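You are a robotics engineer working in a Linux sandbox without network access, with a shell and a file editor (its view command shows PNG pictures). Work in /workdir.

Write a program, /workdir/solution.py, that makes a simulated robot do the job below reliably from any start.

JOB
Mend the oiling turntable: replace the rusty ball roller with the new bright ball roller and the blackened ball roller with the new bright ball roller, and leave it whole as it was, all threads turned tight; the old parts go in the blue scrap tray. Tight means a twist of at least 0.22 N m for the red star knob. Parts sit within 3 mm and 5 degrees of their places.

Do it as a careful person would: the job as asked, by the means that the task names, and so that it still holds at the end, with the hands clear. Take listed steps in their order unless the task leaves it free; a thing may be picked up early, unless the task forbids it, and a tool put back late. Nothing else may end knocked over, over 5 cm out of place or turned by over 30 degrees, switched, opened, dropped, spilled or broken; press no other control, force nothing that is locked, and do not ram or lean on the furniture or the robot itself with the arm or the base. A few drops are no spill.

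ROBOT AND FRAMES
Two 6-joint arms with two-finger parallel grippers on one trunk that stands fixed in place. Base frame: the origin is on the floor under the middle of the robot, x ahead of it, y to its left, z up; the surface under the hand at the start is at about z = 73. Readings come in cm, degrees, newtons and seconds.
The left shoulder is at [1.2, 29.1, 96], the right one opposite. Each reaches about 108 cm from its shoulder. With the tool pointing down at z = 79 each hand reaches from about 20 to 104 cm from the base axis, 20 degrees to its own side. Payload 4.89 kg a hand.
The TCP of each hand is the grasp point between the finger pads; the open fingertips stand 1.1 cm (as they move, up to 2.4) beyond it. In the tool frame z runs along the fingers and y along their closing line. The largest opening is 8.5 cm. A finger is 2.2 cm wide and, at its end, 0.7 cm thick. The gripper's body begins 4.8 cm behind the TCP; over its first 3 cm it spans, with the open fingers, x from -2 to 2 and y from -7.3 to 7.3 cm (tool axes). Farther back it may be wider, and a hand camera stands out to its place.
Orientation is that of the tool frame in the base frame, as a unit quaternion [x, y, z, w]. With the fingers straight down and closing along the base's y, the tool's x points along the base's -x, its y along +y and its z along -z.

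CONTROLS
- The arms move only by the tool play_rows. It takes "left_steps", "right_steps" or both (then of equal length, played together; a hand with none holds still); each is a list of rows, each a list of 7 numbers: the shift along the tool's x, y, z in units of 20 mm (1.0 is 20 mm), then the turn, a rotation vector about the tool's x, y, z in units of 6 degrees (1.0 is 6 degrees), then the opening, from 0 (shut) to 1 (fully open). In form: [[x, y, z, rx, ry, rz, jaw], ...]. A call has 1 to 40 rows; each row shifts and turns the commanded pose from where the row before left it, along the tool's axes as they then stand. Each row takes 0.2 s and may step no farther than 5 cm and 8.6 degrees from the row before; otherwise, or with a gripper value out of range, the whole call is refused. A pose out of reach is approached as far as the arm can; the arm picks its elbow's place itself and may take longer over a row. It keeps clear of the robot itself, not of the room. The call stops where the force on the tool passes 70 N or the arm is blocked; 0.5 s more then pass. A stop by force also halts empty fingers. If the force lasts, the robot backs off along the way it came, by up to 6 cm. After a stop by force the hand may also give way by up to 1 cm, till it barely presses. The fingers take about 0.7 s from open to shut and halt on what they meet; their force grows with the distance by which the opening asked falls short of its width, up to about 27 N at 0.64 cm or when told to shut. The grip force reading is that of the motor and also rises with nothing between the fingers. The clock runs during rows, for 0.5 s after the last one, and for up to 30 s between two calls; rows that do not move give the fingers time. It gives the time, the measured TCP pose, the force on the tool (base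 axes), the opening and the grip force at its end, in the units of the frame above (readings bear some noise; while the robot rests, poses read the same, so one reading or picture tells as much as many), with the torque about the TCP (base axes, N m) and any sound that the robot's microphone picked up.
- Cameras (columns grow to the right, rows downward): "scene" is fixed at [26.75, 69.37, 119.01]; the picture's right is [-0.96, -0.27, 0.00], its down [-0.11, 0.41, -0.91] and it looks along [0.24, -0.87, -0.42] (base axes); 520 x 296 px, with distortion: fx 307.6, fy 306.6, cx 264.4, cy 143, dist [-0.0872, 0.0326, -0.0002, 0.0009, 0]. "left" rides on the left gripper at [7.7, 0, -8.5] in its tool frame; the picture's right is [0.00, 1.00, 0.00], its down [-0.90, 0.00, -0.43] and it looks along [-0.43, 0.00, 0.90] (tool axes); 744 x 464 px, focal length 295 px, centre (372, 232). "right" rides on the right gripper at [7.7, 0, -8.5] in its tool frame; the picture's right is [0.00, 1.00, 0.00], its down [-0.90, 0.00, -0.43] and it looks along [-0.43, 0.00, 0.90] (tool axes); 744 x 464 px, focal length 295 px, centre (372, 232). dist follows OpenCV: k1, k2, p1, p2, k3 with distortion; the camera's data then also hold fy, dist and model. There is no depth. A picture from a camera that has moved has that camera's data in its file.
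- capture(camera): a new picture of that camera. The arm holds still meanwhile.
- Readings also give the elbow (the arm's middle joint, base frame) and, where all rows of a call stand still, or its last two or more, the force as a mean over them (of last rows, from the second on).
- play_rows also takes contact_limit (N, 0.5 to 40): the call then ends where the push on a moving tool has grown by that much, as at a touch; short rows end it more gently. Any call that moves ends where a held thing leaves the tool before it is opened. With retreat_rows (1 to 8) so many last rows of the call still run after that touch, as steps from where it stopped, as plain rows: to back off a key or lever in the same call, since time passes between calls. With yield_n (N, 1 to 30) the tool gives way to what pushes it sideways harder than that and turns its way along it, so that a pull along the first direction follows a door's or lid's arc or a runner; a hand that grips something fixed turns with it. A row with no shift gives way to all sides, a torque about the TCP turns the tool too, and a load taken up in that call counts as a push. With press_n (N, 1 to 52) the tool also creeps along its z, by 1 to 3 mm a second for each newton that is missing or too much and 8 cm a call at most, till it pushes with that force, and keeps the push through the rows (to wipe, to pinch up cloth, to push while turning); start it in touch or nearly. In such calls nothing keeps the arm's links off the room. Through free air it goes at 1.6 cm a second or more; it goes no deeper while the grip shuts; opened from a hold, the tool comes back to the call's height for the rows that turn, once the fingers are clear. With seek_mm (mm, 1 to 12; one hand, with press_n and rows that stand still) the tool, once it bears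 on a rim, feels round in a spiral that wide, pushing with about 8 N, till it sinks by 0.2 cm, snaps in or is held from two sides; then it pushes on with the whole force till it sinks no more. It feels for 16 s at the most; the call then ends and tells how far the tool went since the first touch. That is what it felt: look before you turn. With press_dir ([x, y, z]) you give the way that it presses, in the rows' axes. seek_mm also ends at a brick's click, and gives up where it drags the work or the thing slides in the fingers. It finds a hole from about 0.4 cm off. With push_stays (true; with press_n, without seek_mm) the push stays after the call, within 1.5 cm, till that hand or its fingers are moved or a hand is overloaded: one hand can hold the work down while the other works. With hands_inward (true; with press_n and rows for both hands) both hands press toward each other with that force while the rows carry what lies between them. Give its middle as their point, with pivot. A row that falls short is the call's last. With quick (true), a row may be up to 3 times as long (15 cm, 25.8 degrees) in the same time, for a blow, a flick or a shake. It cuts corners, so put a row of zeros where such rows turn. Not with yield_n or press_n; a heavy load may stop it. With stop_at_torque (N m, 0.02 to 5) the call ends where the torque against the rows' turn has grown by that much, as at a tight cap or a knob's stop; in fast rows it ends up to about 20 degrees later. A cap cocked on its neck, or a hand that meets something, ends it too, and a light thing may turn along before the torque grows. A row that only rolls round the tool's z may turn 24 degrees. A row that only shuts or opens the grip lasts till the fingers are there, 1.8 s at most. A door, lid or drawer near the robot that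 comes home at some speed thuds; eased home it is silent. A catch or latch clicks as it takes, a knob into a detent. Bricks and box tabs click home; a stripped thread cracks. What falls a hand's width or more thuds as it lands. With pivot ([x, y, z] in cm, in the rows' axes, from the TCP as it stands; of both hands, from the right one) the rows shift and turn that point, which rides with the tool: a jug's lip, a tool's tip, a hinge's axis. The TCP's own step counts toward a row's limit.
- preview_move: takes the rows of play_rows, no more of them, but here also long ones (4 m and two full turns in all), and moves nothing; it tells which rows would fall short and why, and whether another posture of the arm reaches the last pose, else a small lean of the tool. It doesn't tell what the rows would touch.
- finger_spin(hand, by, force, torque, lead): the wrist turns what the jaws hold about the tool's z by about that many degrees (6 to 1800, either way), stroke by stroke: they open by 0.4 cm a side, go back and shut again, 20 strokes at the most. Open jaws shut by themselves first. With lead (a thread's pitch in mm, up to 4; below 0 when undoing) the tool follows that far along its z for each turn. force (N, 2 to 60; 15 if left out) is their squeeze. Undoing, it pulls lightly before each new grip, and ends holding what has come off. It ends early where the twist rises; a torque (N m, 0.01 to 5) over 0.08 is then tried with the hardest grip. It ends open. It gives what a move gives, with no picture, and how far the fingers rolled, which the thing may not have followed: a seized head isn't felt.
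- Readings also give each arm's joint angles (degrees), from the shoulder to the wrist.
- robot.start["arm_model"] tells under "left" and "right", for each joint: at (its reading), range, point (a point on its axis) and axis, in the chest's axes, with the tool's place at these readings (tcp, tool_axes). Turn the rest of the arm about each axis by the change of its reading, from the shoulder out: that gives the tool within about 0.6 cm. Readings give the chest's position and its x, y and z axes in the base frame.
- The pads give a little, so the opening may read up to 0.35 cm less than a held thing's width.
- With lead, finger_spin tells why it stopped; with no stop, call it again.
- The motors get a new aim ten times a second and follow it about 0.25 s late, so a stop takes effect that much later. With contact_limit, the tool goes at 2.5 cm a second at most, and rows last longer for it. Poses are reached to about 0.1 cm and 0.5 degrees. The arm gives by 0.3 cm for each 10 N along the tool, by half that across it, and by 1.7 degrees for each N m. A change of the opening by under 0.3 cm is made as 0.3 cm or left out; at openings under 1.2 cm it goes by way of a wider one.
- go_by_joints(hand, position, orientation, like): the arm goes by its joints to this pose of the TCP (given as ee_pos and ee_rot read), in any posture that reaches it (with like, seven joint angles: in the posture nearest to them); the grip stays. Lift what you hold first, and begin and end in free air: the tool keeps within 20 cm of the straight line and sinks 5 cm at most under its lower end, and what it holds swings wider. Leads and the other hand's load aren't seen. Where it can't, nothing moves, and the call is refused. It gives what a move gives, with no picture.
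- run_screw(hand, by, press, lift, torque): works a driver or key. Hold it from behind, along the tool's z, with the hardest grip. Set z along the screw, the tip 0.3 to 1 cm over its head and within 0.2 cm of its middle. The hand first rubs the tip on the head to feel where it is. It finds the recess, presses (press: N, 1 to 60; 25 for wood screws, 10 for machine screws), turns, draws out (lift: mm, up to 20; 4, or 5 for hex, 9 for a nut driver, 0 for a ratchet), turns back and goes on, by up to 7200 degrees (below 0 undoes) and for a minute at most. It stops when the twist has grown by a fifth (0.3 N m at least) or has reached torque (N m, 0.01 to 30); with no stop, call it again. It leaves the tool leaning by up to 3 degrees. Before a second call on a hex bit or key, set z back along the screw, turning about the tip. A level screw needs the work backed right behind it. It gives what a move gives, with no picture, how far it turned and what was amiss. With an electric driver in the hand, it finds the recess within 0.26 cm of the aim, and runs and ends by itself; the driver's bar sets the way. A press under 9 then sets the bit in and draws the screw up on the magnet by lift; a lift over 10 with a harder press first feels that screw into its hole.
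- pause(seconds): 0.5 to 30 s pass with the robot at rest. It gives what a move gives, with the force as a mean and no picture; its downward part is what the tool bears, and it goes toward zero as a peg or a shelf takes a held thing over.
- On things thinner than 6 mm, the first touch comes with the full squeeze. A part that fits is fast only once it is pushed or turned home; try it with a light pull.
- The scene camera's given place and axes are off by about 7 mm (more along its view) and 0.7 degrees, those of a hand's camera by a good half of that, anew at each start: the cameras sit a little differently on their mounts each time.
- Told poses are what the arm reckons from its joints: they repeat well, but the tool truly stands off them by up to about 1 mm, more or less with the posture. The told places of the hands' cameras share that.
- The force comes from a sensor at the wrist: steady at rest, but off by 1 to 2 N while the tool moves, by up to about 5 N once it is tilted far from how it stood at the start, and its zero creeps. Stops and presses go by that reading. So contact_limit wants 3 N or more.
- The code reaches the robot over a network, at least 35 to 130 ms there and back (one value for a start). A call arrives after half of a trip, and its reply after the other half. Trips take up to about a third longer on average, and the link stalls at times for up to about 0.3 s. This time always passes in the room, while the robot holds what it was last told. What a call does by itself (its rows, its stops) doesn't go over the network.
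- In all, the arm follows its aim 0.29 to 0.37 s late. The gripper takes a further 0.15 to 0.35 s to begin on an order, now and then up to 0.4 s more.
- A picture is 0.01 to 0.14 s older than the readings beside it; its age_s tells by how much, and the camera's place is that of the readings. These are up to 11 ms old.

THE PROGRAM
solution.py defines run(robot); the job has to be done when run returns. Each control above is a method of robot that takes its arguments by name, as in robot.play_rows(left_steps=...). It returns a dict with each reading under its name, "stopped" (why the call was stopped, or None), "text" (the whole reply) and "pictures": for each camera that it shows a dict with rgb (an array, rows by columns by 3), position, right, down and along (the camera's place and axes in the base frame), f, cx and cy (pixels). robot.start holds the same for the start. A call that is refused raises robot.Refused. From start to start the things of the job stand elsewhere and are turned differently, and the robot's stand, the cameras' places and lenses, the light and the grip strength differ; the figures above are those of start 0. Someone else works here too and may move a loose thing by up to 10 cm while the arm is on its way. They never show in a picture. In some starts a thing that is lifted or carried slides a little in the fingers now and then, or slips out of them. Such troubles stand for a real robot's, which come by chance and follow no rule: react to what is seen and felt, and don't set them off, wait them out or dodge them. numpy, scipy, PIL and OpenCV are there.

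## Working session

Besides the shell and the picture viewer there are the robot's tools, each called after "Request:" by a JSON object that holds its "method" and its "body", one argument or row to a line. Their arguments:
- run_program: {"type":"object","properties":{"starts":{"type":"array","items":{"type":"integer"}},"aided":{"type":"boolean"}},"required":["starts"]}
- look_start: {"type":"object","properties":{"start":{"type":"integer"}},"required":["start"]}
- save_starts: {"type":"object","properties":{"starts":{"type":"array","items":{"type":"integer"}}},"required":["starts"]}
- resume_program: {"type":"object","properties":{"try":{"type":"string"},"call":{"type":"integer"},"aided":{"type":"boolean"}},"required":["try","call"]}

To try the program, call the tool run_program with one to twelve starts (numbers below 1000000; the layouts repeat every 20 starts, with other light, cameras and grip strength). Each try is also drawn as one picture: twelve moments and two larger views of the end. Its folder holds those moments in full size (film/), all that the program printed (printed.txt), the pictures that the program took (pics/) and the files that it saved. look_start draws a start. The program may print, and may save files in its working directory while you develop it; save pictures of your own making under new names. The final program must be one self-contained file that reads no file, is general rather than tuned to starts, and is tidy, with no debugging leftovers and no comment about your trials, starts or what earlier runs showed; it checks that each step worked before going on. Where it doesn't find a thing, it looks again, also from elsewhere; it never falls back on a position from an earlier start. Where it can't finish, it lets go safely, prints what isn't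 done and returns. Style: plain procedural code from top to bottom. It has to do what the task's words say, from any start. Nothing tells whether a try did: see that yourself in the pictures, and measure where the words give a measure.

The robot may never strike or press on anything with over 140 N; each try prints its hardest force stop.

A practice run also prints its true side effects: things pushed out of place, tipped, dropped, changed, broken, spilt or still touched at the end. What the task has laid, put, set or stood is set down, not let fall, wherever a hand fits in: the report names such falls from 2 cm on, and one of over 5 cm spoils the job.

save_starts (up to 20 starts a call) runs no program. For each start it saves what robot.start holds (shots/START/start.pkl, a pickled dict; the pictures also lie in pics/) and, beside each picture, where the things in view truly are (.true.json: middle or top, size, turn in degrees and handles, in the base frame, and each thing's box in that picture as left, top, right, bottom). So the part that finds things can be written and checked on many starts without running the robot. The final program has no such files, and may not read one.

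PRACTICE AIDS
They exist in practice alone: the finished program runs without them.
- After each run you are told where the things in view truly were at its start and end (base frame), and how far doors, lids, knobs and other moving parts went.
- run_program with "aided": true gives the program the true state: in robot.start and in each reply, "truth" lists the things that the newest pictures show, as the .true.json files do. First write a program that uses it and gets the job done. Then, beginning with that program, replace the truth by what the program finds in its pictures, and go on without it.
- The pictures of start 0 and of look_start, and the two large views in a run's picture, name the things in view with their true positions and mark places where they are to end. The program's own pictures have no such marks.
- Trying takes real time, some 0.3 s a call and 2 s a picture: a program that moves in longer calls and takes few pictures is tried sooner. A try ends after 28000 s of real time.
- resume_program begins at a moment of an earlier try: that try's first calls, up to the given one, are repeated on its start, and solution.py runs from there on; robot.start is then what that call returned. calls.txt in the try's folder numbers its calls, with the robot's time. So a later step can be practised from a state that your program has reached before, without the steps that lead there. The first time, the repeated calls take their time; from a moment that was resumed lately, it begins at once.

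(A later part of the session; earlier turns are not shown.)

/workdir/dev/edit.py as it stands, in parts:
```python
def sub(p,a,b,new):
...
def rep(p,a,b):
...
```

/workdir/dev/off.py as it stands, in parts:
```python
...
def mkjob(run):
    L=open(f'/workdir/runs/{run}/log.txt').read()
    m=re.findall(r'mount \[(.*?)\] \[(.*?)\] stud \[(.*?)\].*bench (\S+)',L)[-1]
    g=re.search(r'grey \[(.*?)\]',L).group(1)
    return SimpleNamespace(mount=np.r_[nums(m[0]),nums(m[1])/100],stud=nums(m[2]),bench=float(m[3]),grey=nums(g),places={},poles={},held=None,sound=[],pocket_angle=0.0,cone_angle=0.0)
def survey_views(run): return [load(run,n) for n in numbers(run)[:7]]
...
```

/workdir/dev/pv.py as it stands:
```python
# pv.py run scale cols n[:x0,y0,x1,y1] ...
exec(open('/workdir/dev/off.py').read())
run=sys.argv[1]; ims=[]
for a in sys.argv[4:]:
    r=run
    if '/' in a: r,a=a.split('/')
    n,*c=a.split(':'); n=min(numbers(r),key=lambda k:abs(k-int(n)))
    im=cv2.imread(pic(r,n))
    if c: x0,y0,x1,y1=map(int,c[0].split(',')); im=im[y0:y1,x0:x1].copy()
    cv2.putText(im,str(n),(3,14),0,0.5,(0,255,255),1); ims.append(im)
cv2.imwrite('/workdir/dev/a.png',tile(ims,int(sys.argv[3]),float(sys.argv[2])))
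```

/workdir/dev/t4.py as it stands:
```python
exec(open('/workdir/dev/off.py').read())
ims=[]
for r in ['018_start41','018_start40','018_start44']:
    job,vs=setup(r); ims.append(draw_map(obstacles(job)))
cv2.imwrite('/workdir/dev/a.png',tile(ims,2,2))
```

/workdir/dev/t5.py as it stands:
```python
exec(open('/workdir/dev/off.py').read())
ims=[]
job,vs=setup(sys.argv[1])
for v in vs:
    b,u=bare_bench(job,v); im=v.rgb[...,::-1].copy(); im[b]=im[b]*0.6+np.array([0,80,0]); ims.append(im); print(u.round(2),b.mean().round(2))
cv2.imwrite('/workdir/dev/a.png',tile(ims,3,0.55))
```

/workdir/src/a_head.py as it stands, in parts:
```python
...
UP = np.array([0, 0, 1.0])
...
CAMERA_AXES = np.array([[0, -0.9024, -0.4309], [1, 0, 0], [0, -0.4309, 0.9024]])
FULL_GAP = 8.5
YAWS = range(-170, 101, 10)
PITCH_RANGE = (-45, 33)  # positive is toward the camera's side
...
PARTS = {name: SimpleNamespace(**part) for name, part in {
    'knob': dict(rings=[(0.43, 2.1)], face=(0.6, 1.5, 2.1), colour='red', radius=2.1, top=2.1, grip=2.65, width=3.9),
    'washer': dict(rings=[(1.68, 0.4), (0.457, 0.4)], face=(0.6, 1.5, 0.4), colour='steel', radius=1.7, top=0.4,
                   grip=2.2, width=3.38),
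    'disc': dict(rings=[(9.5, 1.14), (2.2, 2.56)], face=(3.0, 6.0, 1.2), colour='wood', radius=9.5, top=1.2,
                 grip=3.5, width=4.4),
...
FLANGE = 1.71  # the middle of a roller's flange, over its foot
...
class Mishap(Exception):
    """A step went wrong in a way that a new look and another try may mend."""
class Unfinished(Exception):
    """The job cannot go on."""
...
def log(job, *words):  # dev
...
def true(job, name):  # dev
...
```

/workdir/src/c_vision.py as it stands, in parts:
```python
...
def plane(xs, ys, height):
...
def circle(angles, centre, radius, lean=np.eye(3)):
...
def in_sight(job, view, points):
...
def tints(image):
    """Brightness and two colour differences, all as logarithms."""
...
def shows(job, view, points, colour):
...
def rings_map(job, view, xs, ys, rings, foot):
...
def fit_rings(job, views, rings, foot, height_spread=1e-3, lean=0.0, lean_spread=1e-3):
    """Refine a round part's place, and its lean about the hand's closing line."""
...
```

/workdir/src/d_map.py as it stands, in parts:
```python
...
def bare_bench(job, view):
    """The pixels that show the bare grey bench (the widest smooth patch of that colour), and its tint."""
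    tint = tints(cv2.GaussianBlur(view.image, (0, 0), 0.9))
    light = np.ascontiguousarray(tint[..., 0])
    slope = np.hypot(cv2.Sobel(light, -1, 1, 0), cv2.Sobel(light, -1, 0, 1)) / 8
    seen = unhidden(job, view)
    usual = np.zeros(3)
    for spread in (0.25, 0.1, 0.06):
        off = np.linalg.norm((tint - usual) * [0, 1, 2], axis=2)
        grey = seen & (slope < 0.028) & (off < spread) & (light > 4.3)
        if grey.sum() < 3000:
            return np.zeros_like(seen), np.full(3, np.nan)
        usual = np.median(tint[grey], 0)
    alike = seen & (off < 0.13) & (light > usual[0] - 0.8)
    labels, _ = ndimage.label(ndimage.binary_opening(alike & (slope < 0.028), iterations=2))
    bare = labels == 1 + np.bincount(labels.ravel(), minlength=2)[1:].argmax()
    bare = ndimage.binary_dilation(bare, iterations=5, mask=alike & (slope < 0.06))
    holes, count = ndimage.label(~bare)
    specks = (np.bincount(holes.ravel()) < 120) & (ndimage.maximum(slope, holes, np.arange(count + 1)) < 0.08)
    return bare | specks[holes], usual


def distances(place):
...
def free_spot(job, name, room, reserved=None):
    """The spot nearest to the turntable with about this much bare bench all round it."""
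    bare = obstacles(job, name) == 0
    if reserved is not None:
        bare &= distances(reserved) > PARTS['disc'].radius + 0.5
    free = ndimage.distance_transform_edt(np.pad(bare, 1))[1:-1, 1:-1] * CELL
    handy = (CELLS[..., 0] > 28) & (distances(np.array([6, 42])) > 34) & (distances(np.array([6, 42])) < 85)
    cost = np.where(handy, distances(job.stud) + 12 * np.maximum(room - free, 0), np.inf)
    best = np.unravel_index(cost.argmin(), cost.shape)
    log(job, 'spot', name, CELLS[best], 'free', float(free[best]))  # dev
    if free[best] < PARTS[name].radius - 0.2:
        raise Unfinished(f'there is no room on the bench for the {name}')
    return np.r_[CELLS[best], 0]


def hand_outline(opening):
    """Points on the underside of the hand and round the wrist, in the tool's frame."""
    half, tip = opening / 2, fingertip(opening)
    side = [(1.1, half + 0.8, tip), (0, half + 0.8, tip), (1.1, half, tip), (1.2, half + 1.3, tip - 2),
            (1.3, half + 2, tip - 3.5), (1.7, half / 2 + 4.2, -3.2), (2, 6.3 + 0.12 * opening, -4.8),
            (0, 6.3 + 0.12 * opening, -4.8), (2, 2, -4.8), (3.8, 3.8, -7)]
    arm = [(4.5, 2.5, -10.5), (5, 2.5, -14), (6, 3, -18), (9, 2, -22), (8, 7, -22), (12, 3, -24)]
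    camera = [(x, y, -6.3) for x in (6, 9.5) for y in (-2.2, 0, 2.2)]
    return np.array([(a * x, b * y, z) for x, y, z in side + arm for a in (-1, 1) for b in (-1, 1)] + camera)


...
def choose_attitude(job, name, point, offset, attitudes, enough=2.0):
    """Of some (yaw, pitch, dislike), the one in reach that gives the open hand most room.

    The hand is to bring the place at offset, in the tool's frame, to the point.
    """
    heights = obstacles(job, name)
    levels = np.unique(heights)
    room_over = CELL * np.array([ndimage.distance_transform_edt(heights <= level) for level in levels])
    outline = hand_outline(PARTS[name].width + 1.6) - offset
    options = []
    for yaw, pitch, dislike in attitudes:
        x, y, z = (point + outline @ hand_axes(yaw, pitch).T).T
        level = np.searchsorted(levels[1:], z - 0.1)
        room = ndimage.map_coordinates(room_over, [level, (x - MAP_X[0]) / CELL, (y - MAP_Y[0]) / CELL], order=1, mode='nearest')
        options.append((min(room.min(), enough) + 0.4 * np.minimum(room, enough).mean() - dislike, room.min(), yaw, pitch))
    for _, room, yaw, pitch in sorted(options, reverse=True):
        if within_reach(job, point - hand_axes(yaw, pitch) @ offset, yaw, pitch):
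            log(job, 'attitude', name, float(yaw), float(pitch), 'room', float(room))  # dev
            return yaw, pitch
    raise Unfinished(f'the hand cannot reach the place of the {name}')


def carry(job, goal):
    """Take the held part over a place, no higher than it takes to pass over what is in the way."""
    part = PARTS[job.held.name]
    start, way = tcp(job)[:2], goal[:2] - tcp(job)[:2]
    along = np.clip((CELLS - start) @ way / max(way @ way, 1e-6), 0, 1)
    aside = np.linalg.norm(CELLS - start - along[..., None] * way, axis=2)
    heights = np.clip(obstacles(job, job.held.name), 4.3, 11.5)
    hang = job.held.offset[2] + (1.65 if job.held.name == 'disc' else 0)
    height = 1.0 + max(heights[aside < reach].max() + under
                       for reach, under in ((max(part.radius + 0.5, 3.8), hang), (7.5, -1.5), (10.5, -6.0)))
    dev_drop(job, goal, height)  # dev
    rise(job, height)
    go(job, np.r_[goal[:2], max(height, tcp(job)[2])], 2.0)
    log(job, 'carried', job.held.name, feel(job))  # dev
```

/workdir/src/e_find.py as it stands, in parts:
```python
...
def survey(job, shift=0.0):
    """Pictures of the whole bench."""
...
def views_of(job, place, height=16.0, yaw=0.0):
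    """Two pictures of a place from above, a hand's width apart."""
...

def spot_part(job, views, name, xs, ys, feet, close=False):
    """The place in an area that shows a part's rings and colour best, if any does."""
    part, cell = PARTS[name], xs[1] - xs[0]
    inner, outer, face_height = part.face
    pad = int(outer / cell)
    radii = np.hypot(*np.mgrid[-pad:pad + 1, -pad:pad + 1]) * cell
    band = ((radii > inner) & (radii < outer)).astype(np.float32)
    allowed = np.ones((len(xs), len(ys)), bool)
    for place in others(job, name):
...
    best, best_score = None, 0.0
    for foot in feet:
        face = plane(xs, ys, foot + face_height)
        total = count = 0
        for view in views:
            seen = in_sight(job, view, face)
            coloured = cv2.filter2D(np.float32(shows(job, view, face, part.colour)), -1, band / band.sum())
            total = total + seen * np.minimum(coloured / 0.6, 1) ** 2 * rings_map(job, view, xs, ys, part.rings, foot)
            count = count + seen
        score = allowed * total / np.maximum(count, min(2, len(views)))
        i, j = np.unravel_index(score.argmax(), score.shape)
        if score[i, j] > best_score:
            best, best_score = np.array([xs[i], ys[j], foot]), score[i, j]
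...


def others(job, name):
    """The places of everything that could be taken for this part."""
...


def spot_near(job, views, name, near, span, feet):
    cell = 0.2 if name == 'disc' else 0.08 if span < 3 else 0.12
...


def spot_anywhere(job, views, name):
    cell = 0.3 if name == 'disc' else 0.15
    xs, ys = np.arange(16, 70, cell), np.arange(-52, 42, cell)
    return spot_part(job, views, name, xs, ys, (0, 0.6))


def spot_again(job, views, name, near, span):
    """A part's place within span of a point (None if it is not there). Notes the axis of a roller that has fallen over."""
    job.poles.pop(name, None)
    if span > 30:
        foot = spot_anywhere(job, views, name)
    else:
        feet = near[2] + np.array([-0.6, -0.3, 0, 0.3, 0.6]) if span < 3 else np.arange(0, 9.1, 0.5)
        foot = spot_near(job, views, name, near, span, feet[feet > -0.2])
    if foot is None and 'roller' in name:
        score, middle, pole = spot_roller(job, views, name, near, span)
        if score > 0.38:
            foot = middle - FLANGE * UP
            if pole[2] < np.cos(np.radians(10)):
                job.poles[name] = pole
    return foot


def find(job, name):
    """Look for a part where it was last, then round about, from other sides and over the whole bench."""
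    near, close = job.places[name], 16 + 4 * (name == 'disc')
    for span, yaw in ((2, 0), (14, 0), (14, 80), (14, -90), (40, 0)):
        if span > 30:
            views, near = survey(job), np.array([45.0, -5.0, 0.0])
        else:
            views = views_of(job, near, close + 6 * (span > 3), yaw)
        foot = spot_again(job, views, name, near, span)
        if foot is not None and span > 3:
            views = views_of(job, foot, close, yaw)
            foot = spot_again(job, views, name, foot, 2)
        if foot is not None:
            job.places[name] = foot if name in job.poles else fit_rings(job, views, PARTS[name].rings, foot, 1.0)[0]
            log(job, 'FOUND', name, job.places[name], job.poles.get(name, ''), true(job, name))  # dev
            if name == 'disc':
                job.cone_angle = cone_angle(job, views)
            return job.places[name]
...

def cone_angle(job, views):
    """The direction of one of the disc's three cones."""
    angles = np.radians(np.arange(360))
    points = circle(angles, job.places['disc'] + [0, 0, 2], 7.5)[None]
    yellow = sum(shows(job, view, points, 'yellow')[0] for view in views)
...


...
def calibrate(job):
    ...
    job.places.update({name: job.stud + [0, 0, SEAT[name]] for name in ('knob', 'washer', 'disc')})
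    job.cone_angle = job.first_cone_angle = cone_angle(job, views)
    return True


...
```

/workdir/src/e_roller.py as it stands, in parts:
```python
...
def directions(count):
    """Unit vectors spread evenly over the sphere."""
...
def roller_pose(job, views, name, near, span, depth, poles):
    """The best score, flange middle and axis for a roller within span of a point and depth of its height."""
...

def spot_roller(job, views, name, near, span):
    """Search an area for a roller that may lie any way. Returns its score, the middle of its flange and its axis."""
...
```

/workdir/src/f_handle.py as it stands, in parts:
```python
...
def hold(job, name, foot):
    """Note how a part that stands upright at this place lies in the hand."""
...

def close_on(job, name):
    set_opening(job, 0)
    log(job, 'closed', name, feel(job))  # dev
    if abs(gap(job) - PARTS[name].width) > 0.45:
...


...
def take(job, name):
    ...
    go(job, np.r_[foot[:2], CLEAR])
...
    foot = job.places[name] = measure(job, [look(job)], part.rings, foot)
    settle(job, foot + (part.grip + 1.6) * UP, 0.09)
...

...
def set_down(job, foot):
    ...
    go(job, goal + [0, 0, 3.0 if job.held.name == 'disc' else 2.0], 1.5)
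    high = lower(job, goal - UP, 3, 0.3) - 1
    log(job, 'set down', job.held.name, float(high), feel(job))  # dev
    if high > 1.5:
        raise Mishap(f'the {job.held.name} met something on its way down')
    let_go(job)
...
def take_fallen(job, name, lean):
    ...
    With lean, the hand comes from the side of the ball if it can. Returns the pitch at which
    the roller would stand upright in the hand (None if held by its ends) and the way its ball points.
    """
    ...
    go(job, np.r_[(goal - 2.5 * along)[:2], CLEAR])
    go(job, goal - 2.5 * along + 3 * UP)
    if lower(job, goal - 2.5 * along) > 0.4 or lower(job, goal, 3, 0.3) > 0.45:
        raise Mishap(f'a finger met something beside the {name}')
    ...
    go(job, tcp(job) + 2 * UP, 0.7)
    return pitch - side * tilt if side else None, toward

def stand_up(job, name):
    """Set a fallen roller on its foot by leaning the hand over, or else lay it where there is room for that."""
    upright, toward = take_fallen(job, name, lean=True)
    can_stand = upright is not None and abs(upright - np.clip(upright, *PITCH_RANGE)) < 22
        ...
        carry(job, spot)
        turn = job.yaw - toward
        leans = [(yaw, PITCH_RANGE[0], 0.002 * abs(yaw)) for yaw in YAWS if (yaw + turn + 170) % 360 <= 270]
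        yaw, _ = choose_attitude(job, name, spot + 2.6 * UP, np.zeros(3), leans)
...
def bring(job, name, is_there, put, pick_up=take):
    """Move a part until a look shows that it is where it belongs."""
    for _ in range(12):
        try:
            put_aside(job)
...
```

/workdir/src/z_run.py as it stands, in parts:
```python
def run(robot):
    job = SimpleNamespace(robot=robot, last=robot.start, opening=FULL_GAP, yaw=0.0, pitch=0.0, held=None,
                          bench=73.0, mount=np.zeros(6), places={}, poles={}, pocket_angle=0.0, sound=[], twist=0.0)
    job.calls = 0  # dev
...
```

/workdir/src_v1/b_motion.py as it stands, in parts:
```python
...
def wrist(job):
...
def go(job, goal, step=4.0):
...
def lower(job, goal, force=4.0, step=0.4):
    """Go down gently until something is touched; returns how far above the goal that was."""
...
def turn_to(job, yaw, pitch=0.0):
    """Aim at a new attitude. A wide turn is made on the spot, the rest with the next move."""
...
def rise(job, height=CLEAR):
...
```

View /workdir/dev/a.png

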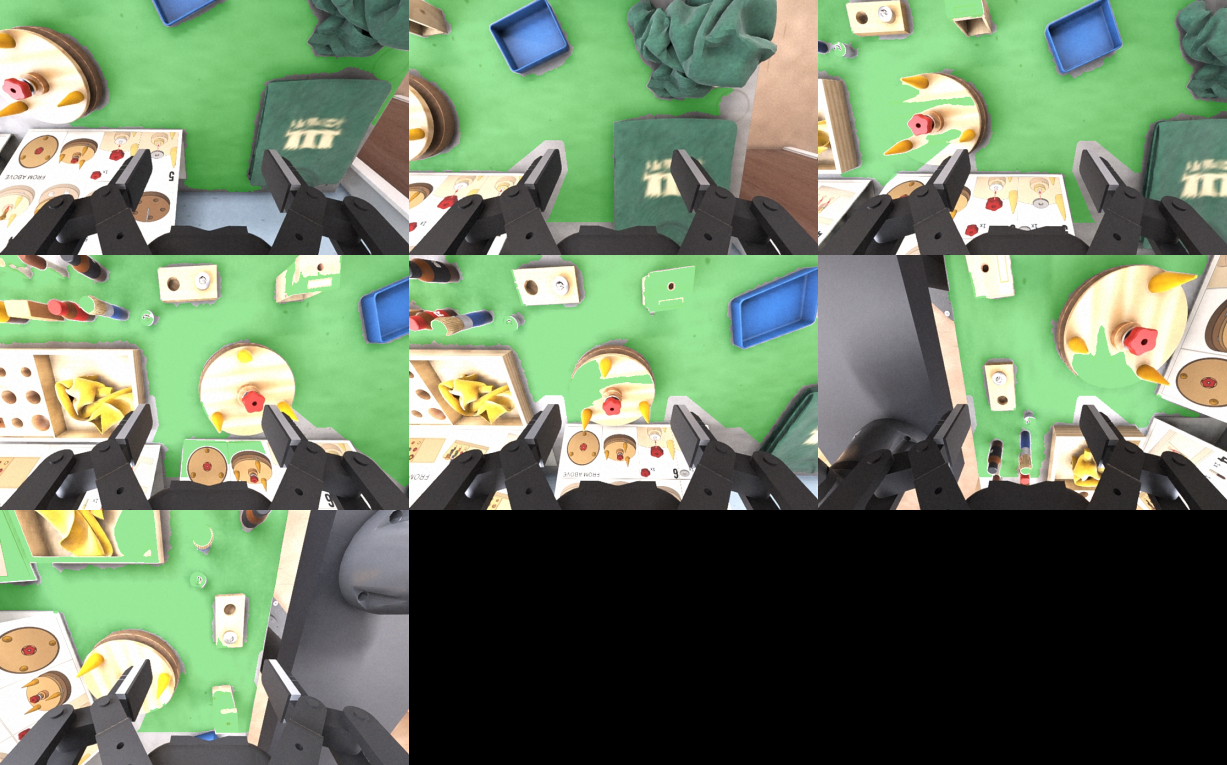

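```bash
cd /workdir; grep -h "grey" runs/01[468]_start*/log.txt | sed 's/.*grey//' | sort | awk '{printf "%s ", $0} END{print ""}'; ls shots | wc -l; python3 dev/pv.py 018_start41 0.8 2 12 14 16 18
```

```text
 [ 4.99 -0.03 -0.  ]  [ 5.   -0.02  0.  ]  [ 5.   -0.05  0.01]  [ 5.01 -0.06 -0.  ]  [ 5.01 -0.08  0.01]  [ 5.02 -0.03  0.01]  [ 5.03 -0.08  0.01]  [ 5.03 -0.09  0.01]  [ 5.05 -0.04  0.01]  [ 5.05 -0.08  0.01]  [ 5.06 -0.08  0.02]  [ 5.07 -0.08  0.02]  [ 5.07 -0.09  0.01]  [ 5.08 -0.01  0.01]  [ 5.08 -0.02  0.  ]  [ 5.08 -0.05  0.01]  [ 5.08 -0.07  0.01]  [ 5.09 -0.03  0.01]  [ 5.09 -0.03 -0.  ]  [ 5.09 -0.06  0.01]  [ 5.09 -0.08 -0.  ]  [ 5.09 -0.09  0.01]  [ 5.1  -0.08  0.01]  [ 5.11 -0.01  0.01]  [ 5.14 -0.08  0.  ]  [ 5.16 -0.06  0.01]  [ 5.16 -0.07  0.02]  [ 5.19 -0.09  0.01]  [ 5.41  0.02 -0.02]  [ 5.43  0.02 -0.02]  [4.95 0.   0.  ]  [4.97 0.   0.  ]  [4.99 0.01 0.  ] 
20
```

View /workdir/dev/a.png

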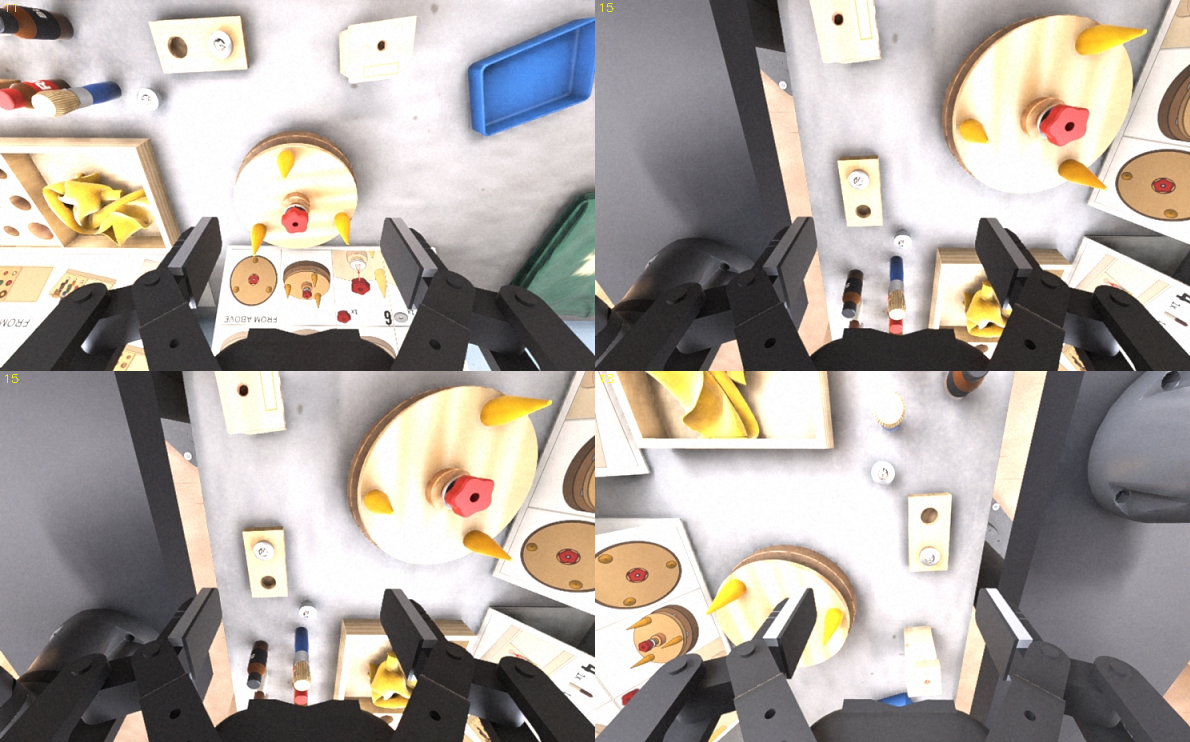

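Request:
{"method": "save_starts", "body": {
  "starts": [100,101,102,103,104,105,106,107,108,109,110,111,112,113,114,115,116,117,118,119]
}}

```text
shots/100: start.pkl, pics/000_scene.true.json, pics/000_right.true.json, pics/000_left.true.json
shots/101: start.pkl, pics/000_scene.true.json, pics/000_right.true.json, pics/000_left.true.json
shots/102: start.pkl, pics/000_scene.true.json, pics/000_right.true.json, pics/000_left.true.json
shots/103: start.pkl, pics/000_scene.true.json, pics/000_right.true.json, pics/000_left.true.json
shots/104: start.pkl, pics/000_scene.true.json, pics/000_right.true.json, pics/000_left.true.json
shots/105: start.pkl, pics/000_scene.true.json, pics/000_right.true.json, pics/000_left.true.json
shots/106: start.pkl, pics/000_scene.true.json, pics/000_right.true.json, pics/000_left.true.json
shots/107: start.pkl, pics/000_scene.true.json, pics/000_right.true.json, pics/000_left.true.json
shots/108: start.pkl, pics/000_scene.true.json, pics/000_right.true.json, pics/000_left.true.json
shots/109: start.pkl, pics/000_scene.true.json, pics/000_right.true.json, pics/000_left.true.json
shots/110: start.pkl, pics/000_scene.true.json, pics/000_right.true.json, pics/000_left.true.json
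shots/111: start.pkl, pics/000_scene.true.json, pics/000_right.true.json, pics/000_left.true.json
shots/112: start.pkl, pics/000_scene.true.json, pics/000_right.true.json, pics/000_left.true.json
shots/113: start.pkl, pics/000_scene.true.json, pics/000_right.true.json, pics/000_left.true.json
shots/114: start.pkl, pics/000_scene.true.json, pics/000_right.true.json, pics/000_left.true.json
shots/115: start.pkl, pics/000_scene.true.json, pics/000_right.true.json, pics/000_left.true.json
shots/116: start.pkl, pics/000_scene.true.json, pics/000_right.true.json, pics/000_left.true.json
shots/117: start.pkl, pics/000_scene.true.json, pics/000_right.true.json, pics/000_left.true.json
shots/118: start.pkl, pics/000_scene.true.json, pics/000_right.true.json, pics/000_left.true.json
shots/119: start.pkl, pics/000_scene.true.json, pics/000_right.true.json, pics/000_left.true.json
```

Request:
{"method": "save_starts", "body": {
  "starts": [120,121,122,123,124,125,126,127,128,129,130,131,132,133,134,135,136,137,138,139]
}}

```text
shots/120: start.pkl, pics/000_scene.true.json, pics/000_right.true.json, pics/000_left.true.json
shots/121: start.pkl, pics/000_scene.true.json, pics/000_right.true.json, pics/000_left.true.json
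shots/122: start.pkl, pics/000_scene.true.json, pics/000_right.true.json, pics/000_left.true.json
shots/123: start.pkl, pics/000_scene.true.json, pics/000_right.true.json, pics/000_left.true.json
shots/124: start.pkl, pics/000_scene.true.json, pics/000_right.true.json, pics/000_left.true.json
shots/125: start.pkl, pics/000_scene.true.json, pics/000_right.true.json, pics/000_left.true.json
shots/126: start.pkl, pics/000_scene.true.json, pics/000_right.true.json, pics/000_left.true.json
shots/127: start.pkl, pics/000_scene.true.json, pics/000_right.true.json, pics/000_left.true.json
shots/128: start.pkl, pics/000_scene.true.json, pics/000_right.true.json, pics/000_left.true.json
shots/129: start.pkl, pics/000_scene.true.json, pics/000_right.true.json, pics/000_left.true.json
shots/130: start.pkl, pics/000_scene.true.json, pics/000_right.true.json, pics/000_left.true.json
shots/131: start.pkl, pics/000_scene.true.json, pics/000_right.true.json, pics/000_left.true.json
shots/132: start.pkl, pics/000_scene.true.json, pics/000_right.true.json, pics/000_left.true.json
shots/133: start.pkl, pics/000_scene.true.json, pics/000_right.true.json, pics/000_left.true.json
shots/134: start.pkl, pics/000_scene.true.json, pics/000_right.true.json, pics/000_left.true.json
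shots/135: start.pkl, pics/000_scene.true.json, pics/000_right.true.json, pics/000_left.true.json
shots/136: start.pkl, pics/000_scene.true.json, pics/000_right.true.json, pics/000_left.true.json
shots/137: start.pkl, pics/000_scene.true.json, pics/000_right.true.json, pics/000_left.true.json
shots/138: start.pkl, pics/000_scene.true.json, pics/000_right.true.json, pics/000_left.true.json
shots/139: start.pkl, pics/000_scene.true.json, pics/000_right.true.json, pics/000_left.true.json
```

Request:
{"method": "save_starts", "body": {
  "starts": [140,141,142,143,144,145,146,147,148,149,150,151,152,153,154,155,156,157,158,159]
}}

```text
shots/140: start.pkl, pics/000_scene.true.json, pics/000_right.true.json, pics/000_left.true.json
shots/141: start.pkl, pics/000_scene.true.json, pics/000_right.true.json, pics/000_left.true.json
shots/142: start.pkl, pics/000_scene.true.json, pics/000_right.true.json, pics/000_left.true.json
shots/143: start.pkl, pics/000_scene.true.json, pics/000_right.true.json, pics/000_left.true.json
shots/144: start.pkl, pics/000_scene.true.json, pics/000_right.true.json, pics/000_left.true.json
shots/145: start.pkl, pics/000_scene.true.json, pics/000_right.true.json, pics/000_left.true.json
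shots/146: start.pkl, pics/000_scene.true.json, pics/000_right.true.json, pics/000_left.true.json
shots/147: start.pkl, pics/000_scene.true.json, pics/000_right.true.json, pics/000_left.true.json
shots/148: start.pkl, pics/000_scene.true.json, pics/000_right.true.json, pics/000_left.true.json
shots/149: start.pkl, pics/000_scene.true.json, pics/000_right.true.json, pics/000_left.true.json
shots/150: start.pkl, pics/000_scene.true.json, pics/000_right.true.json, pics/000_left.true.json
shots/151: start.pkl, pics/000_scene.true.json, pics/000_right.true.json, pics/000_left.true.json
shots/152: start.pkl, pics/000_scene.true.json, pics/000_right.true.json, pics/000_left.true.json
shots/153: start.pkl, pics/000_scene.true.json, pics/000_right.true.json, pics/000_left.true.json
shots/154: start.pkl, pics/000_scene.true.json, pics/000_right.true.json, pics/000_left.true.json
shots/155: start.pkl, pics/000_scene.true.json, pics/000_right.true.json, pics/000_left.true.json
shots/156: start.pkl, pics/000_scene.true.json, pics/000_right.true.json, pics/000_left.true.json
shots/157: start.pkl, pics/000_scene.true.json, pics/000_right.true.json, pics/000_left.true.json
shots/158: start.pkl, pics/000_scene.true.json, pics/000_right.true.json, pics/000_left.true.json
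shots/159: start.pkl, pics/000_scene.true.json, pics/000_right.true.json, pics/000_left.true.json
```

```bash
cd /workdir; python3 - <<'EOF'
import glob,cv2,numpy as np,collections
D=collections.defaultdict(list)
for d in sorted(glob.glob('shots/*'),key=lambda p:int(p.split('/')[1])):
    n=int(d.split('/')[1]); r=[]
    for c in ('left','right','scene'):
        im=cv2.imread(f'{d}/pics/000_{c}.png')[:250].astype(float)
        r.append('%3d/%2d'%(np.median(im[:,150:600].mean(2)),100*(im.min(2)>245).mean()))
    D[n%20].append(' '.join(r))
for k in D: print('%2d'%k,' | '.join(D[k]))
EOF
grep -l "grey \[ 5.4" runs/*/log.txt
```

```text
 0 129/ 0 133/ 0 116/ 0 | 135/ 0 168/ 2 129/ 0 | 140/ 0 138/ 0 116/ 0 | 127/ 0 135/ 0 125/ 0
 1 139/ 0 144/ 0 127/ 0 | 127/ 0 131/ 0 129/ 0 | 124/ 0 110/ 0 118/ 0 | 149/ 0 123/ 0 133/ 0
 2 128/ 0 125/ 0 161/ 2 |  99/ 0 114/ 0 121/ 0 | 124/ 0 132/ 0 139/ 2 | 120/ 0 128/ 0 161/ 5
 3 117/ 0 130/ 0 138/ 1 | 116/ 0 142/ 0 138/ 0 | 112/ 0 132/ 0 147/ 0 | 137/ 0 124/ 0 121/ 0
 4 107/ 0 125/ 0 132/ 0 | 108/ 0 126/ 0 123/ 0 | 145/ 0 116/ 0 115/ 0 | 130/ 0 118/ 0 133/ 0
 5 121/ 0 161/ 6 140/ 2 | 125/ 0 133/ 0 129/ 0 | 118/ 0 129/ 0 123/ 0 | 139/ 0 119/ 0 128/ 1
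 6 128/ 0 110/ 0 108/ 0 | 139/ 0 165/ 4 123/ 0 | 114/ 0 127/ 0 119/ 0 | 122/ 0 128/ 0 135/ 0
 7 149/ 0 133/ 0 113/ 0 | 118/ 0 128/ 0 143/ 2 | 118/ 0 121/ 0 125/ 0 | 103/ 0 123/ 0 128/ 1
 8 114/ 0 146/ 0 150/ 0 |  89/ 0 123/ 0 130/ 0 | 107/ 0 132/ 0 131/ 0 | 129/ 0 133/ 0 133/ 0
 9 135/ 0 139/ 0 137/ 0 | 120/ 0 146/ 0 144/ 0 | 131/ 0 146/ 0 122/ 0 | 124/ 0 129/ 0 100/ 0
10 137/ 0 127/ 0 136/ 0 | 121/ 0 152/ 0 133/ 0 |  94/ 0 141/ 0 113/ 0 | 131/ 0 128/ 0 135/ 1
11 127/ 0 110/ 0 123/ 0 | 123/ 0 118/ 0 128/ 0 | 116/ 0 126/ 0 133/ 0 | 140/ 0 140/ 0 170/20
12 114/ 0 125/ 0 157/ 7 | 129/ 0 148/ 0 143/ 0 | 145/ 0 139/ 0 166/ 7 | 126/ 0 119/ 0 140/ 0
13 111/ 0 130/ 0 158/ 2 | 110/ 0 134/ 0 138/ 1 | 104/ 0 141/ 0 130/ 0 | 105/ 0 125/ 0 144/ 1
14 119/ 0 145/ 0 142/ 0 |  92/ 0 121/ 0 144/ 0 | 115/ 0 118/ 0 150/ 0 | 114/ 0 137/ 0 153/ 0
15 135/ 0 143/ 0 123/ 0 | 125/ 0 109/ 0 114/ 0 | 113/ 0 133/ 0 126/ 0 | 116/ 0 118/ 0 158/13
16 117/ 0 132/ 0 124/ 0 | 137/ 0 130/ 0 139/ 0 | 130/ 0 160/ 1 148/ 9 | 132/ 0 123/ 0 145/ 0
17 116/ 0 128/ 0 139/ 0 | 119/ 0 153/ 0 145/ 0 | 126/ 0 161/ 1 130/ 0 | 114/ 0 137/ 0 113/ 0
18 117/ 0 139/ 0 130/ 0 | 122/ 0 129/ 0 107/ 0 | 116/ 0 122/ 0 123/ 0 | 138/ 0 129/ 0 147/ 0
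19 109/ 0 108/ 0 149/ 0 | 112/ 0 126/ 0 130/ 1 | 114/ 0 118/ 0 112/ 0 | 134/ 0 123/ 0 115/ 0
runs/018_start41/log.txt
```

```bash
cd /workdir; head -50 runs/018_start41/log.txt | grep -v measure | cut -c1-200 | head -24; python3 - <<'EOF'
import cv2,numpy as np,glob
exec(open('/workdir/dev/off.py').read())
for r in ['018_start41','018_start40','016_start37']:
    fs=sorted(glob.glob(f'/workdir/runs/{r}/pics/*_left.png'),key=lambda p:int(os.path.basename(p).split('_')[0]))
    out=[]
    for f in fs[:60:3]:
        im=cv2.imread(f).astype(float); out.append('%d/%d/%d'%(im.mean(),np.median(im[:250,150:600].mean(2)),100*(im.min(2)>245).mean()))
    print(r,' '.join(out))
EOF
grep -E "FOUND|HOLD" runs/018_start41/log.txt | cut -c1-150 | head -14; grep "   pocket" runs/018_start41/log.txt | head -5
```

```text
   0.0 #0 ===== find the things of the job real 0
  23.0 #18 turntable [ 48.6 -18.    0. ] 0.35 grey [ 5.43  0.02 -0.02]
  42.7 #38 mount [-0.2   0.46 -0.55] [ 0.29  0.05 -0.63] stud [ 49.11 -18.52   0.  ] disc [-0.01 -0.  ] bench 73.0 share 0.85 T [49.1, -18.5, 77.6] y-80.0 t0
  55.6 #44 mount [-0.2   0.46 -0.54] [ 0.29  0.05 -0.64] stud [ 49.11 -18.52   0.  ] disc [-0.01 -0.  ] bench 72.99 share 0.85 T [49.1, -18.5, 77.6] y-80.0 t0
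  55.6 #44 tray [31.59 11.97] [10.56 12.89] 24.62 T [32.0, 12.2, 74.5] y-66.0 t0
  55.6 #44    spot first new roller [ 28.  -27.7   0.6] score 0.6
  55.6 #44    spot second new roller [ 34.3  -38.65   0.  ] score 0.44
  84.2 #63 turntable [ 49.  -18.4   0. ] 0.35 grey [ 5.41  0.02 -0.02]
 103.0 #83 mount [-0.18  0.47 -0.53] [ 0.35 -0.01 -0.53] stud [ 49.1  -18.51   0.  ] disc [-0.01 -0.01] bench 72.99 share 0.83 T [49.1, -18.5, 77.6] y-80.0 t0
 116.0 #89 mount [-0.18  0.46 -0.52] [ 0.35 -0.01 -0.53] stud [ 49.1  -18.51   0.  ] disc [-0.01 -0.01] bench 72.98 share 0.83 T [49.1, -18.5, 77.6] y-80.0 t0
 116.0 #89 tray [31.85 11.95] [10.17 13.18] 24.3 T [32.0, 12.2, 74.5] y-66.0 t0
 116.0 #89    spot first new roller [ 34.3  -38.65   0.  ] score 0.52
 116.0 #89    spot second new roller [ 27.85 -27.7    0.6 ] score 0.49
 116.0 #89 ===== take off the knob real 170
 116.0 #89 spot disc [50.4  3.6] free 12.03
 125.2 #94    spot knob [ 49.1  -18.51   8.3 ] score 0.48
 125.2 #94 FOUND knob [ 49.1  -18.52   8.26]  T [49.1, -18.5, 82.4] y-80.0 t0
 135.7 #100 closed knob p [ 49.15 -18.48  10.91] F [0.0, 1.3, -0.1] Tz 0.01 gap 3.94 gf 32.9 J7 -165.5 
 138.1 #101 broke p [ 49.15 -18.47  10.92] F [-1.2, 2.0, 8.2] Tz -0.02 gap 3.94 gf 33.1 J7 -117.5 
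 141.2 #102 undone p [ 49.13 -18.5   11.03] F [-0.8, 2.1, 8.2] Tz -0.03 gap 3.94 gf 32.9 J7 165.0 
 143.9 #103 pull True p [ 49.13 -18.5   11.03] F [0.4, 0.3, -1.0] Tz -0.01 gap 3.94 gf 32.6 J7 165.2 stopped in row 8 (left hand): the force on the tool changed by as much
 151.3 #108 closed knob p [ 49.11 -18.49  11.07] F [0.2, 0.5, 0.3] Tz 0.0 gap 3.91 gf 32.7 J7 -165.0 
 154.8 #109 undone p [ 49.14 -18.47  11.18] F [0.6, 0.0, 0.4] Tz -0.03 gap 3.91 gf 33.0 J7 164.9 
 156.2 #110 pull True p [ 49.14 -18.48  11.18] F [0.1, 0.5, -0.1] Tz -0.04 gap 3.91 gf 32.4 J7 164.9 stopped in row 4 (left hand): the force on the tool changed by as much
018_start41 161/209/13 165/212/11 154/220/10 180/236/11 174/212/20 159/205/2 155/201/8 154/211/9 181/237/13 178/220/23 177/232/14 182/224/11 181/223/10 181/226/11 171/215/8 180/226/17 169/218/11 173/220/14 183/222/19 156/201/6
018_start40 115/137/0 123/151/0 119/166/0 138/166/0 137/149/0 133/159/0 128/150/0 129/152/0 137/162/0 142/162/0 126/145/0 120/144/0 123/143/0 126/147/0 109/139/0 128/152/0 107/139/0 136/161/0 108/141/0 107/141/0
016_start37 107/128/0 118/145/0 111/161/0 125/160/0 137/159/0 120/141/0 133/162/0 126/154/0 127/156/0 134/160/0 139/159/0 118/171/0 132/171/0 147/198/0 109/143/0 118/149/0 87/115/0 106/142/0 129/156/0 130/164/0
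 125.2 #94 FOUND knob [ 49.1  -18.52   8.26]  T [49.1, -18.5, 82.4] y-80.0 t0
 221.9 #146 HOLD knob score 0.91 fixed [ 0. -0. -0.] 0.98 loose [ 0.37  0.   -0.31] 3.63 1.0 offset [ 0.02 -0.    2.65] T [ 0.04 -0.02  2.47] t0 
 229.9 #153 HOLD knob score 0.99 fixed [ 0.01 -0.01  0.  ] 0.98 loose [ 0.15 -0.   -0.12] 1.55 1.0 offset [ 0.03 -0.01  2.65] T [0.08 0.01 2.55] t1 
 241.8 #161 FOUND knob [ 41.49 -34.    -0.03]  T [41.6, -34.0, 74.0] y-53.0 t0
 245.3 #165 FOUND washer [ 49.11 -18.51   7.85]  T [49.1, -18.5, 81.1] y-80.0 t0
 253.6 #173 HOLD washer score 0.57 fixed [-0.08  0.01 -0.  ] 0.6 loose [-0.07 -0.    0.1 ] -0.13 0.64 offset [-0.04  0.03  2.19] T [ 0.04 -0.03  1.99]
 260.4 #179 HOLD washer score 0.86 fixed [ 0.07 -0.05 -0.  ] 0.71 loose [-0.11  0.01  0.13] -3.46 0.86 offset [ 0.02 -0.03  2.19] T [ 0.01 -0.05  2.09
 271.4 #187 FOUND washer [37.13 -6.82 -0.07]  T [37.2, -6.8, 73.2] y-79.0 t0
 275.3 #191 FOUND disc [ 49.11 -18.51   4.29]  T [49.1, -18.5, 80.8] y-80.0 t0
 284.2 #199 HOLD disc score 0.43 fixed [-0.06  0.01  0.  ] 0.56 loose [0.   0.01 0.01] -0.2 0.6 offset [-0.05 -0.01  3.43] T [-0.07 -0.    3.38] t0 
 290.9 #203 HOLD disc score 0.52 fixed [-0.01 -0.    0.  ] 0.45 loose [0.01 0.   0.  ] -0.56 0.61 offset [-0.06 -0.01  3.43] T [-0.08  0.    3.42] t0 
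 303.3 #211 FOUND disc [50.26  3.57 -0.07]  T [50.3, 3.6, 76.5] y-80.0 t0
 310.7 #219 FOUND rusty roller [ 42.39 -19.67   1.41]  T [42.4, -19.7, 75.9] y-80.0 t0
 324.7 #231 HOLD rusty roller score 0.75 fixed [-0.05 -0.01 -0.  ] 0.91 loose [-0.04  0.    0.02] -0.75 0.91 offset [-0.03  0.01  3.75] T [ 0.  -0.   
 307.4 #215    pocket [ 55.22 -21.52   1.5 ] score 0.77 {'steel': 7, 'rust': 0, 'soot': 173} [-0.69  0.16  0.01]
 307.4 #215    pocket [ 53.83 -13.63   1.5 ] score 0.62 {'steel': 180, 'rust': 0, 'soot': 0} [ 0.05 -0.02 -0.  ]
 307.4 #215    pocket [ 45.89 -12.51   1.5 ] score 0.72 {'steel': 180, 'rust': 0, 'soot': 0} [ 0.17 -0.02  0.01]
 307.4 #215    pocket [ 42.38 -19.72   1.5 ] score 0.86 {'steel': 0, 'rust': 180, 'soot': 0} [-0.48  0.72 -0.11]
 307.4 #215    pocket [ 48.14 -25.29   1.5 ] score 0.72 {'steel': 180, 'rust': 0, 'soot': 0} [ 0.17 -0.02  0.02]
```

```bash
cd /workdir; python3 - <<'EOF'
exec(open('/workdir/dev/edit.py').read())
rep('a_head.py',"FULL_GAP = 8.5\n","ARM_FOOT = np.array([6.0, 42.0])\nFULL_GAP = 8.5\n")
rep('d_map.py',"(distances(np.array([6, 42])) > 34) & (distances(np.array([6, 42])) < 85)","(distances(ARM_FOOT) > 34) & (distances(ARM_FOOT) < 85)")
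rep('d_map.py','def hand_outline(opening):\n    """Points on the underside of the hand and round the wrist, in the tool\'s frame."""','def hand_outline(opening, with_arm):\n    """Points on the underside of the hand, and round the wrist if it leans far over, in the tool\'s frame."""')
rep('d_map.py',"for x, y, z in side + arm for","for x, y, z in side + arm * with_arm for")
rep('d_map.py',"    outline = hand_outline(PARTS[name].width + 1.6) - offset\n","")
rep('d_map.py',"        x, y, z = (point + outline @","        outline = hand_outline(PARTS[name].width + 1.6, bool(abs(pitch) > 20)) - offset\n        dislike += sum(abs(yaw - other) < 25 for other in job.blocked_yaws)\n        x, y, z = (point + outline @")
rep('d_map.py',"    rise(job, height)\n    go(job, np.r_[goal[:2], max(height","    rise(job, height)\n    swing = np.angle(complex(*(start - ARM_FOOT)) / complex(*(goal[:2] - ARM_FOOT)), deg=True)\n    excess = wrist(job) + 1.3 * swing - np.clip(wrist(job) + 1.3 * swing, -165, 165)\n    turn_to(job, job.yaw - excess, job.pitch)\n    go(job, np.r_[goal[:2], max(height")
rep('f_handle.py',"    go(job, foot + (part.grip + (5.5 if name == 'disc' else 3.5)) * UP)\n","    job.blocked_yaws.append(job.yaw)\n    if lower(job, foot + (part.grip + (5.5 if name == 'disc' else 3.5)) * UP, 4, 0.5) > 0.5:\n        raise Mishap(f'the hand met something above the {name}')\n")
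rep('f_handle.py',"    close_on(job, name)\n    hold(job, name, foot)","    close_on(job, name)\n    job.blocked_yaws.pop()\n    hold(job, name, foot)")
rep('f_handle.py',"    go(job, goal - 2.5 * along + 3 * UP)\n    if lower(job, goal - 2.5 * along) > 0.4 or","    job.blocked_yaws.append(yaw)\n    if lower(job, goal - 2.5 * along, 4, 0.5) > 0.4 or")
rep('f_handle.py',"    close_on(job, name)\n    job.held = Simple","    close_on(job, name)\n    job.blocked_yaws.pop()\n    job.held = Simple")
rep('f_handle.py',"    return pitch - side * tilt if side else None, toward","    return pitch + side * tilt if side else None, yaw - toward")
rep('f_handle.py',"and the way its ball points.","and the hand's yaw from its axis.")
rep('f_handle.py',"    upright, toward = take_fallen","    upright, turn = take_fallen")
rep('f_handle.py',"        turn = job.yaw - toward\n","")
rep('f_handle.py',"    for _ in range(12):\n        try:","    job.blocked_yaws = []\n    for _ in range(12):\n        try:")
rep('f_handle.py',"    high = lower(job, goal - UP, 3, 0.3) - 1\n","    high = lower(job, goal - UP, 3, 0.3) - 1\n    if high > 0.8:\n        high = lower(job, goal - UP, 6, 0.3) - 1\n")
# finding
sub('e_find.py','def spot_part','def others','''def spot_part(job, views, name, xs, ys, feet, enough=0.3):
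    """The place in an area that shows an upright part's rings and colour best, if any does so well enough."""
    part, cell = PARTS[name], xs[1] - xs[0]
    inner, outer, face_height = part.face
    pad = int(outer / cell)
    radii = np.hypot(*np.mgrid[-pad:pad + 1, -pad:pad + 1]) * cell
    band = ((radii > inner) & (radii < outer)).astype(np.float32)
    allowed = np.ones((len(xs), len(ys)), bool)
    for place in others(job, name):
        allowed &= np.linalg.norm(plane(xs, ys, 0)[..., :2] - place[:2], axis=2) > 2.0
    best, best_score = None, 0.0
    for foot in feet:
        face = plane(xs, ys, foot + face_height)
        total = count = 0
        for view in views:
            seen = in_sight(job, view, face)
            coloured = cv2.filter2D(np.float32(shows(job, view, face, part.colour)), -1, band / band.sum())
            total = total + seen * np.minimum(coloured / 0.6, 1) ** 2 * rings_map(job, view, xs, ys, part.rings, foot)
            count = count + seen
        score = allowed * total / np.maximum(count, min(2, len(views)))
        i, j = np.unravel_index(score.argmax(), score.shape)
        if score[i, j] > best_score:
            best, best_score = np.array([xs[i], ys[j], foot]), score[i, j]
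    log(job, '   spot', name, best, 'score', float(best_score))  # dev
    return best if best_score > enough else None


''')
sub('e_find.py','def spot_near','def cone_angle','''def spot_anywhere(job, views, name):
    cell = 0.3 if name == 'disc' else 0.15
    return spot_part(job, views, name, np.arange(16, 70, cell), np.arange(-52, 42, cell), (0, 0.6))


def look_closely(job, name, near, yaw):
    """A part's exact place, if it is within 2 cm of a point. Notes the axis of a roller that has fallen over."""
    part, is_roller = PARTS[name], 'roller' in name
    views = views_of(job, near, 20 if name == 'disc' else 16, yaw)
    xs, ys = (v + np.arange(-2, 2, 0.2 if name == 'disc' else 0.08) for v in near[:2])
    feet = max(near[2], 0) + np.array([-0.6, -0.3, 0, 0.3, 0.6])
    foot = spot_part(job, views, name, xs, ys, feet[feet > -0.2], 0.66 if is_roller else 0.3)
    job.poles.pop(name, None)
    if foot is None and is_roller:
        middle = spot_roller(job, views, name, near, 0, 0.1)
        if middle is None:
            return None
        views += views_of(job, middle, 16, yaw - 90 if yaw > -45 else yaw + 90)
        for span in (1.4, 0.6):
            score, middle, pole = roller_pose(job, views, name, middle, span, span, directions(1000))
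        log(job, '   pose', float(score), middle, pole)  # dev
        if score < 0.15:
            return None
        foot = middle - FLANGE * UP
        if pole[2] < np.cos(np.radians(12)):
            job.poles[name] = pole
            return foot
    if foot is not None and name == 'disc':
        job.cone_angle = cone_angle(job, views, foot)
    return None if foot is None else fit_rings(job, views, part.rings, foot, 1.0)[0]


def guesses(job, name):
    """Where a part may be, and from which side to look: where it was last, round about, anywhere on the bench."""
    last = job.places[name]
    yield last, 0
    for yaw in (0, 80, -90):
        views = views_of(job, last, 26 if name == 'disc' else 22, yaw)
        xs, ys = (v + np.arange(-14, 14, 0.2 if name == 'disc' else 0.12) for v in last[:2])
        yield spot_part(job, views, name, xs, ys, np.arange(0, 9.1, 0.5)), yaw
        if 'roller' in name:
            yield spot_roller(job, views, name, last, 14, 0.13), yaw
    for shift in (0, 4):
        views = survey(job, shift)
        yield spot_anywhere(job, views, name), 0
        if 'roller' in name:
            yield spot_roller(job, views, name, np.array([45, -5]), 40, 0.08), 0


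def find(job, name):
    for near, yaw in guesses(job, name):
        foot = None if near is None else look_closely(job, name, near, yaw)
        if foot is not None:
            job.places[name] = foot
            log(job, 'FOUND', name, foot, job.poles.get(name, ''), true(job, name))  # dev
            return foot
    raise Unfinished(f'the {name} is nowhere to be seen')


''')
rep('e_find.py',"def cone_angle(job, views):","def cone_angle(job, views, foot):")
rep('e_find.py',"circle(angles, job.places['disc'] + [0, 0, 2], 7.5)","circle(angles, foot + 2 * UP, 7.5)")
rep('e_find.py',"job.first_cone_angle = cone_angle(job, views)","job.first_cone_angle = cone_angle(job, views, job.places['disc'])")
sub('e_roller.py','def spot_roller',None,'''def spot_roller(job, views, name, near, span, enough):
    """Search an area for a roller that may lie any way. Returns the middle of its flange, or None."""
    shifts = 5.0 * np.arange(-(span // 5), span // 5 + 1)
    rough = [roller_pose(job, views, name, tile, 2.6, 2.1, directions(250))
             for tile in plane(near[0] + shifts, near[1] + shifts, 2.9).reshape(-1, 3)]
    fine = [roller_pose(job, views, name, middle, 0.7, 0.7, directions(1000))
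            for _, middle, _ in sorted(rough, key=lambda found: -found[0])[:4]]
    log(job, '   rough', [(round(float(a), 2), b.round(1).tolist()) for a, b, c in fine])  # dev
    score, middle, _ = max(fine, key=lambda found: found[0])
    return middle if score > enough else None
''')
rep('z_run.py',"poles={}, ","poles={}, blocked_yaws=[], ")
# mask near clipping
rep('d_map.py',"    alike = seen & (off < 0.13) & (light > usual[0] - 0.8)\n    labels, _ = ndimage.label(ndimage.binary_opening(alike & (slope < 0.028), iterations=2))",
"""    slack = np.clip((255 - smooth.max(2)) / 30, 0.3, 1)  # contrast fades where the picture is nearly white
    weakest = np.argmin([usual[1] / 2, usual[2], -usual[1] / 2])
    bench = np.exp([usual[1] / 2, usual[2], -usual[1] / 2])
    expected = tints(np.minimum((smooth[..., [weakest]] + 12) * bench / bench[weakest] - 12, 255))
    alike = seen & (np.linalg.norm((tint - expected) * [0, 1, 2], axis=2) < 0.13 * slack) & (light > usual[0] - 0.8)
    labels, _ = ndimage.label(ndimage.binary_opening(alike & (slope < 0.028 * slack), iterations=2))""")
rep('d_map.py',"    tint = tints(cv2.GaussianBlur(view.image, (0, 0), 0.9))\n","    smooth = cv2.GaussianBlur(view.image, (0, 0), 0.9)\n    tint = tints(smooth)\n")
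rep('d_map.py',"mask=alike & (slope < 0.06))","mask=alike & (slope < 0.06 * slack))")
rep('d_map.py',"(ndimage.maximum(slope, holes,","(ndimage.maximum(slope / slack, holes,")
EOF
sed -i 's/poles={}, pocket/poles={}, blocked_yaws=[], pocket/' dev/exp_head.py; sed -i 's/poles={},held/poles={},blocked_yaws=[],held/' dev/off.py; bash dev/build.sh;  python3 dev/t5.py 018_start41 >/dev/null; cp dev/a.png dev/b.png; sed -i "s/\['018_start41','018_start40','018_start44'\]/sys.argv[1:]/" dev/t4.py; python3 dev/t4.py 018_start41 018_start40 018_start44 016_start37
```

```text
1420 solution.py
```

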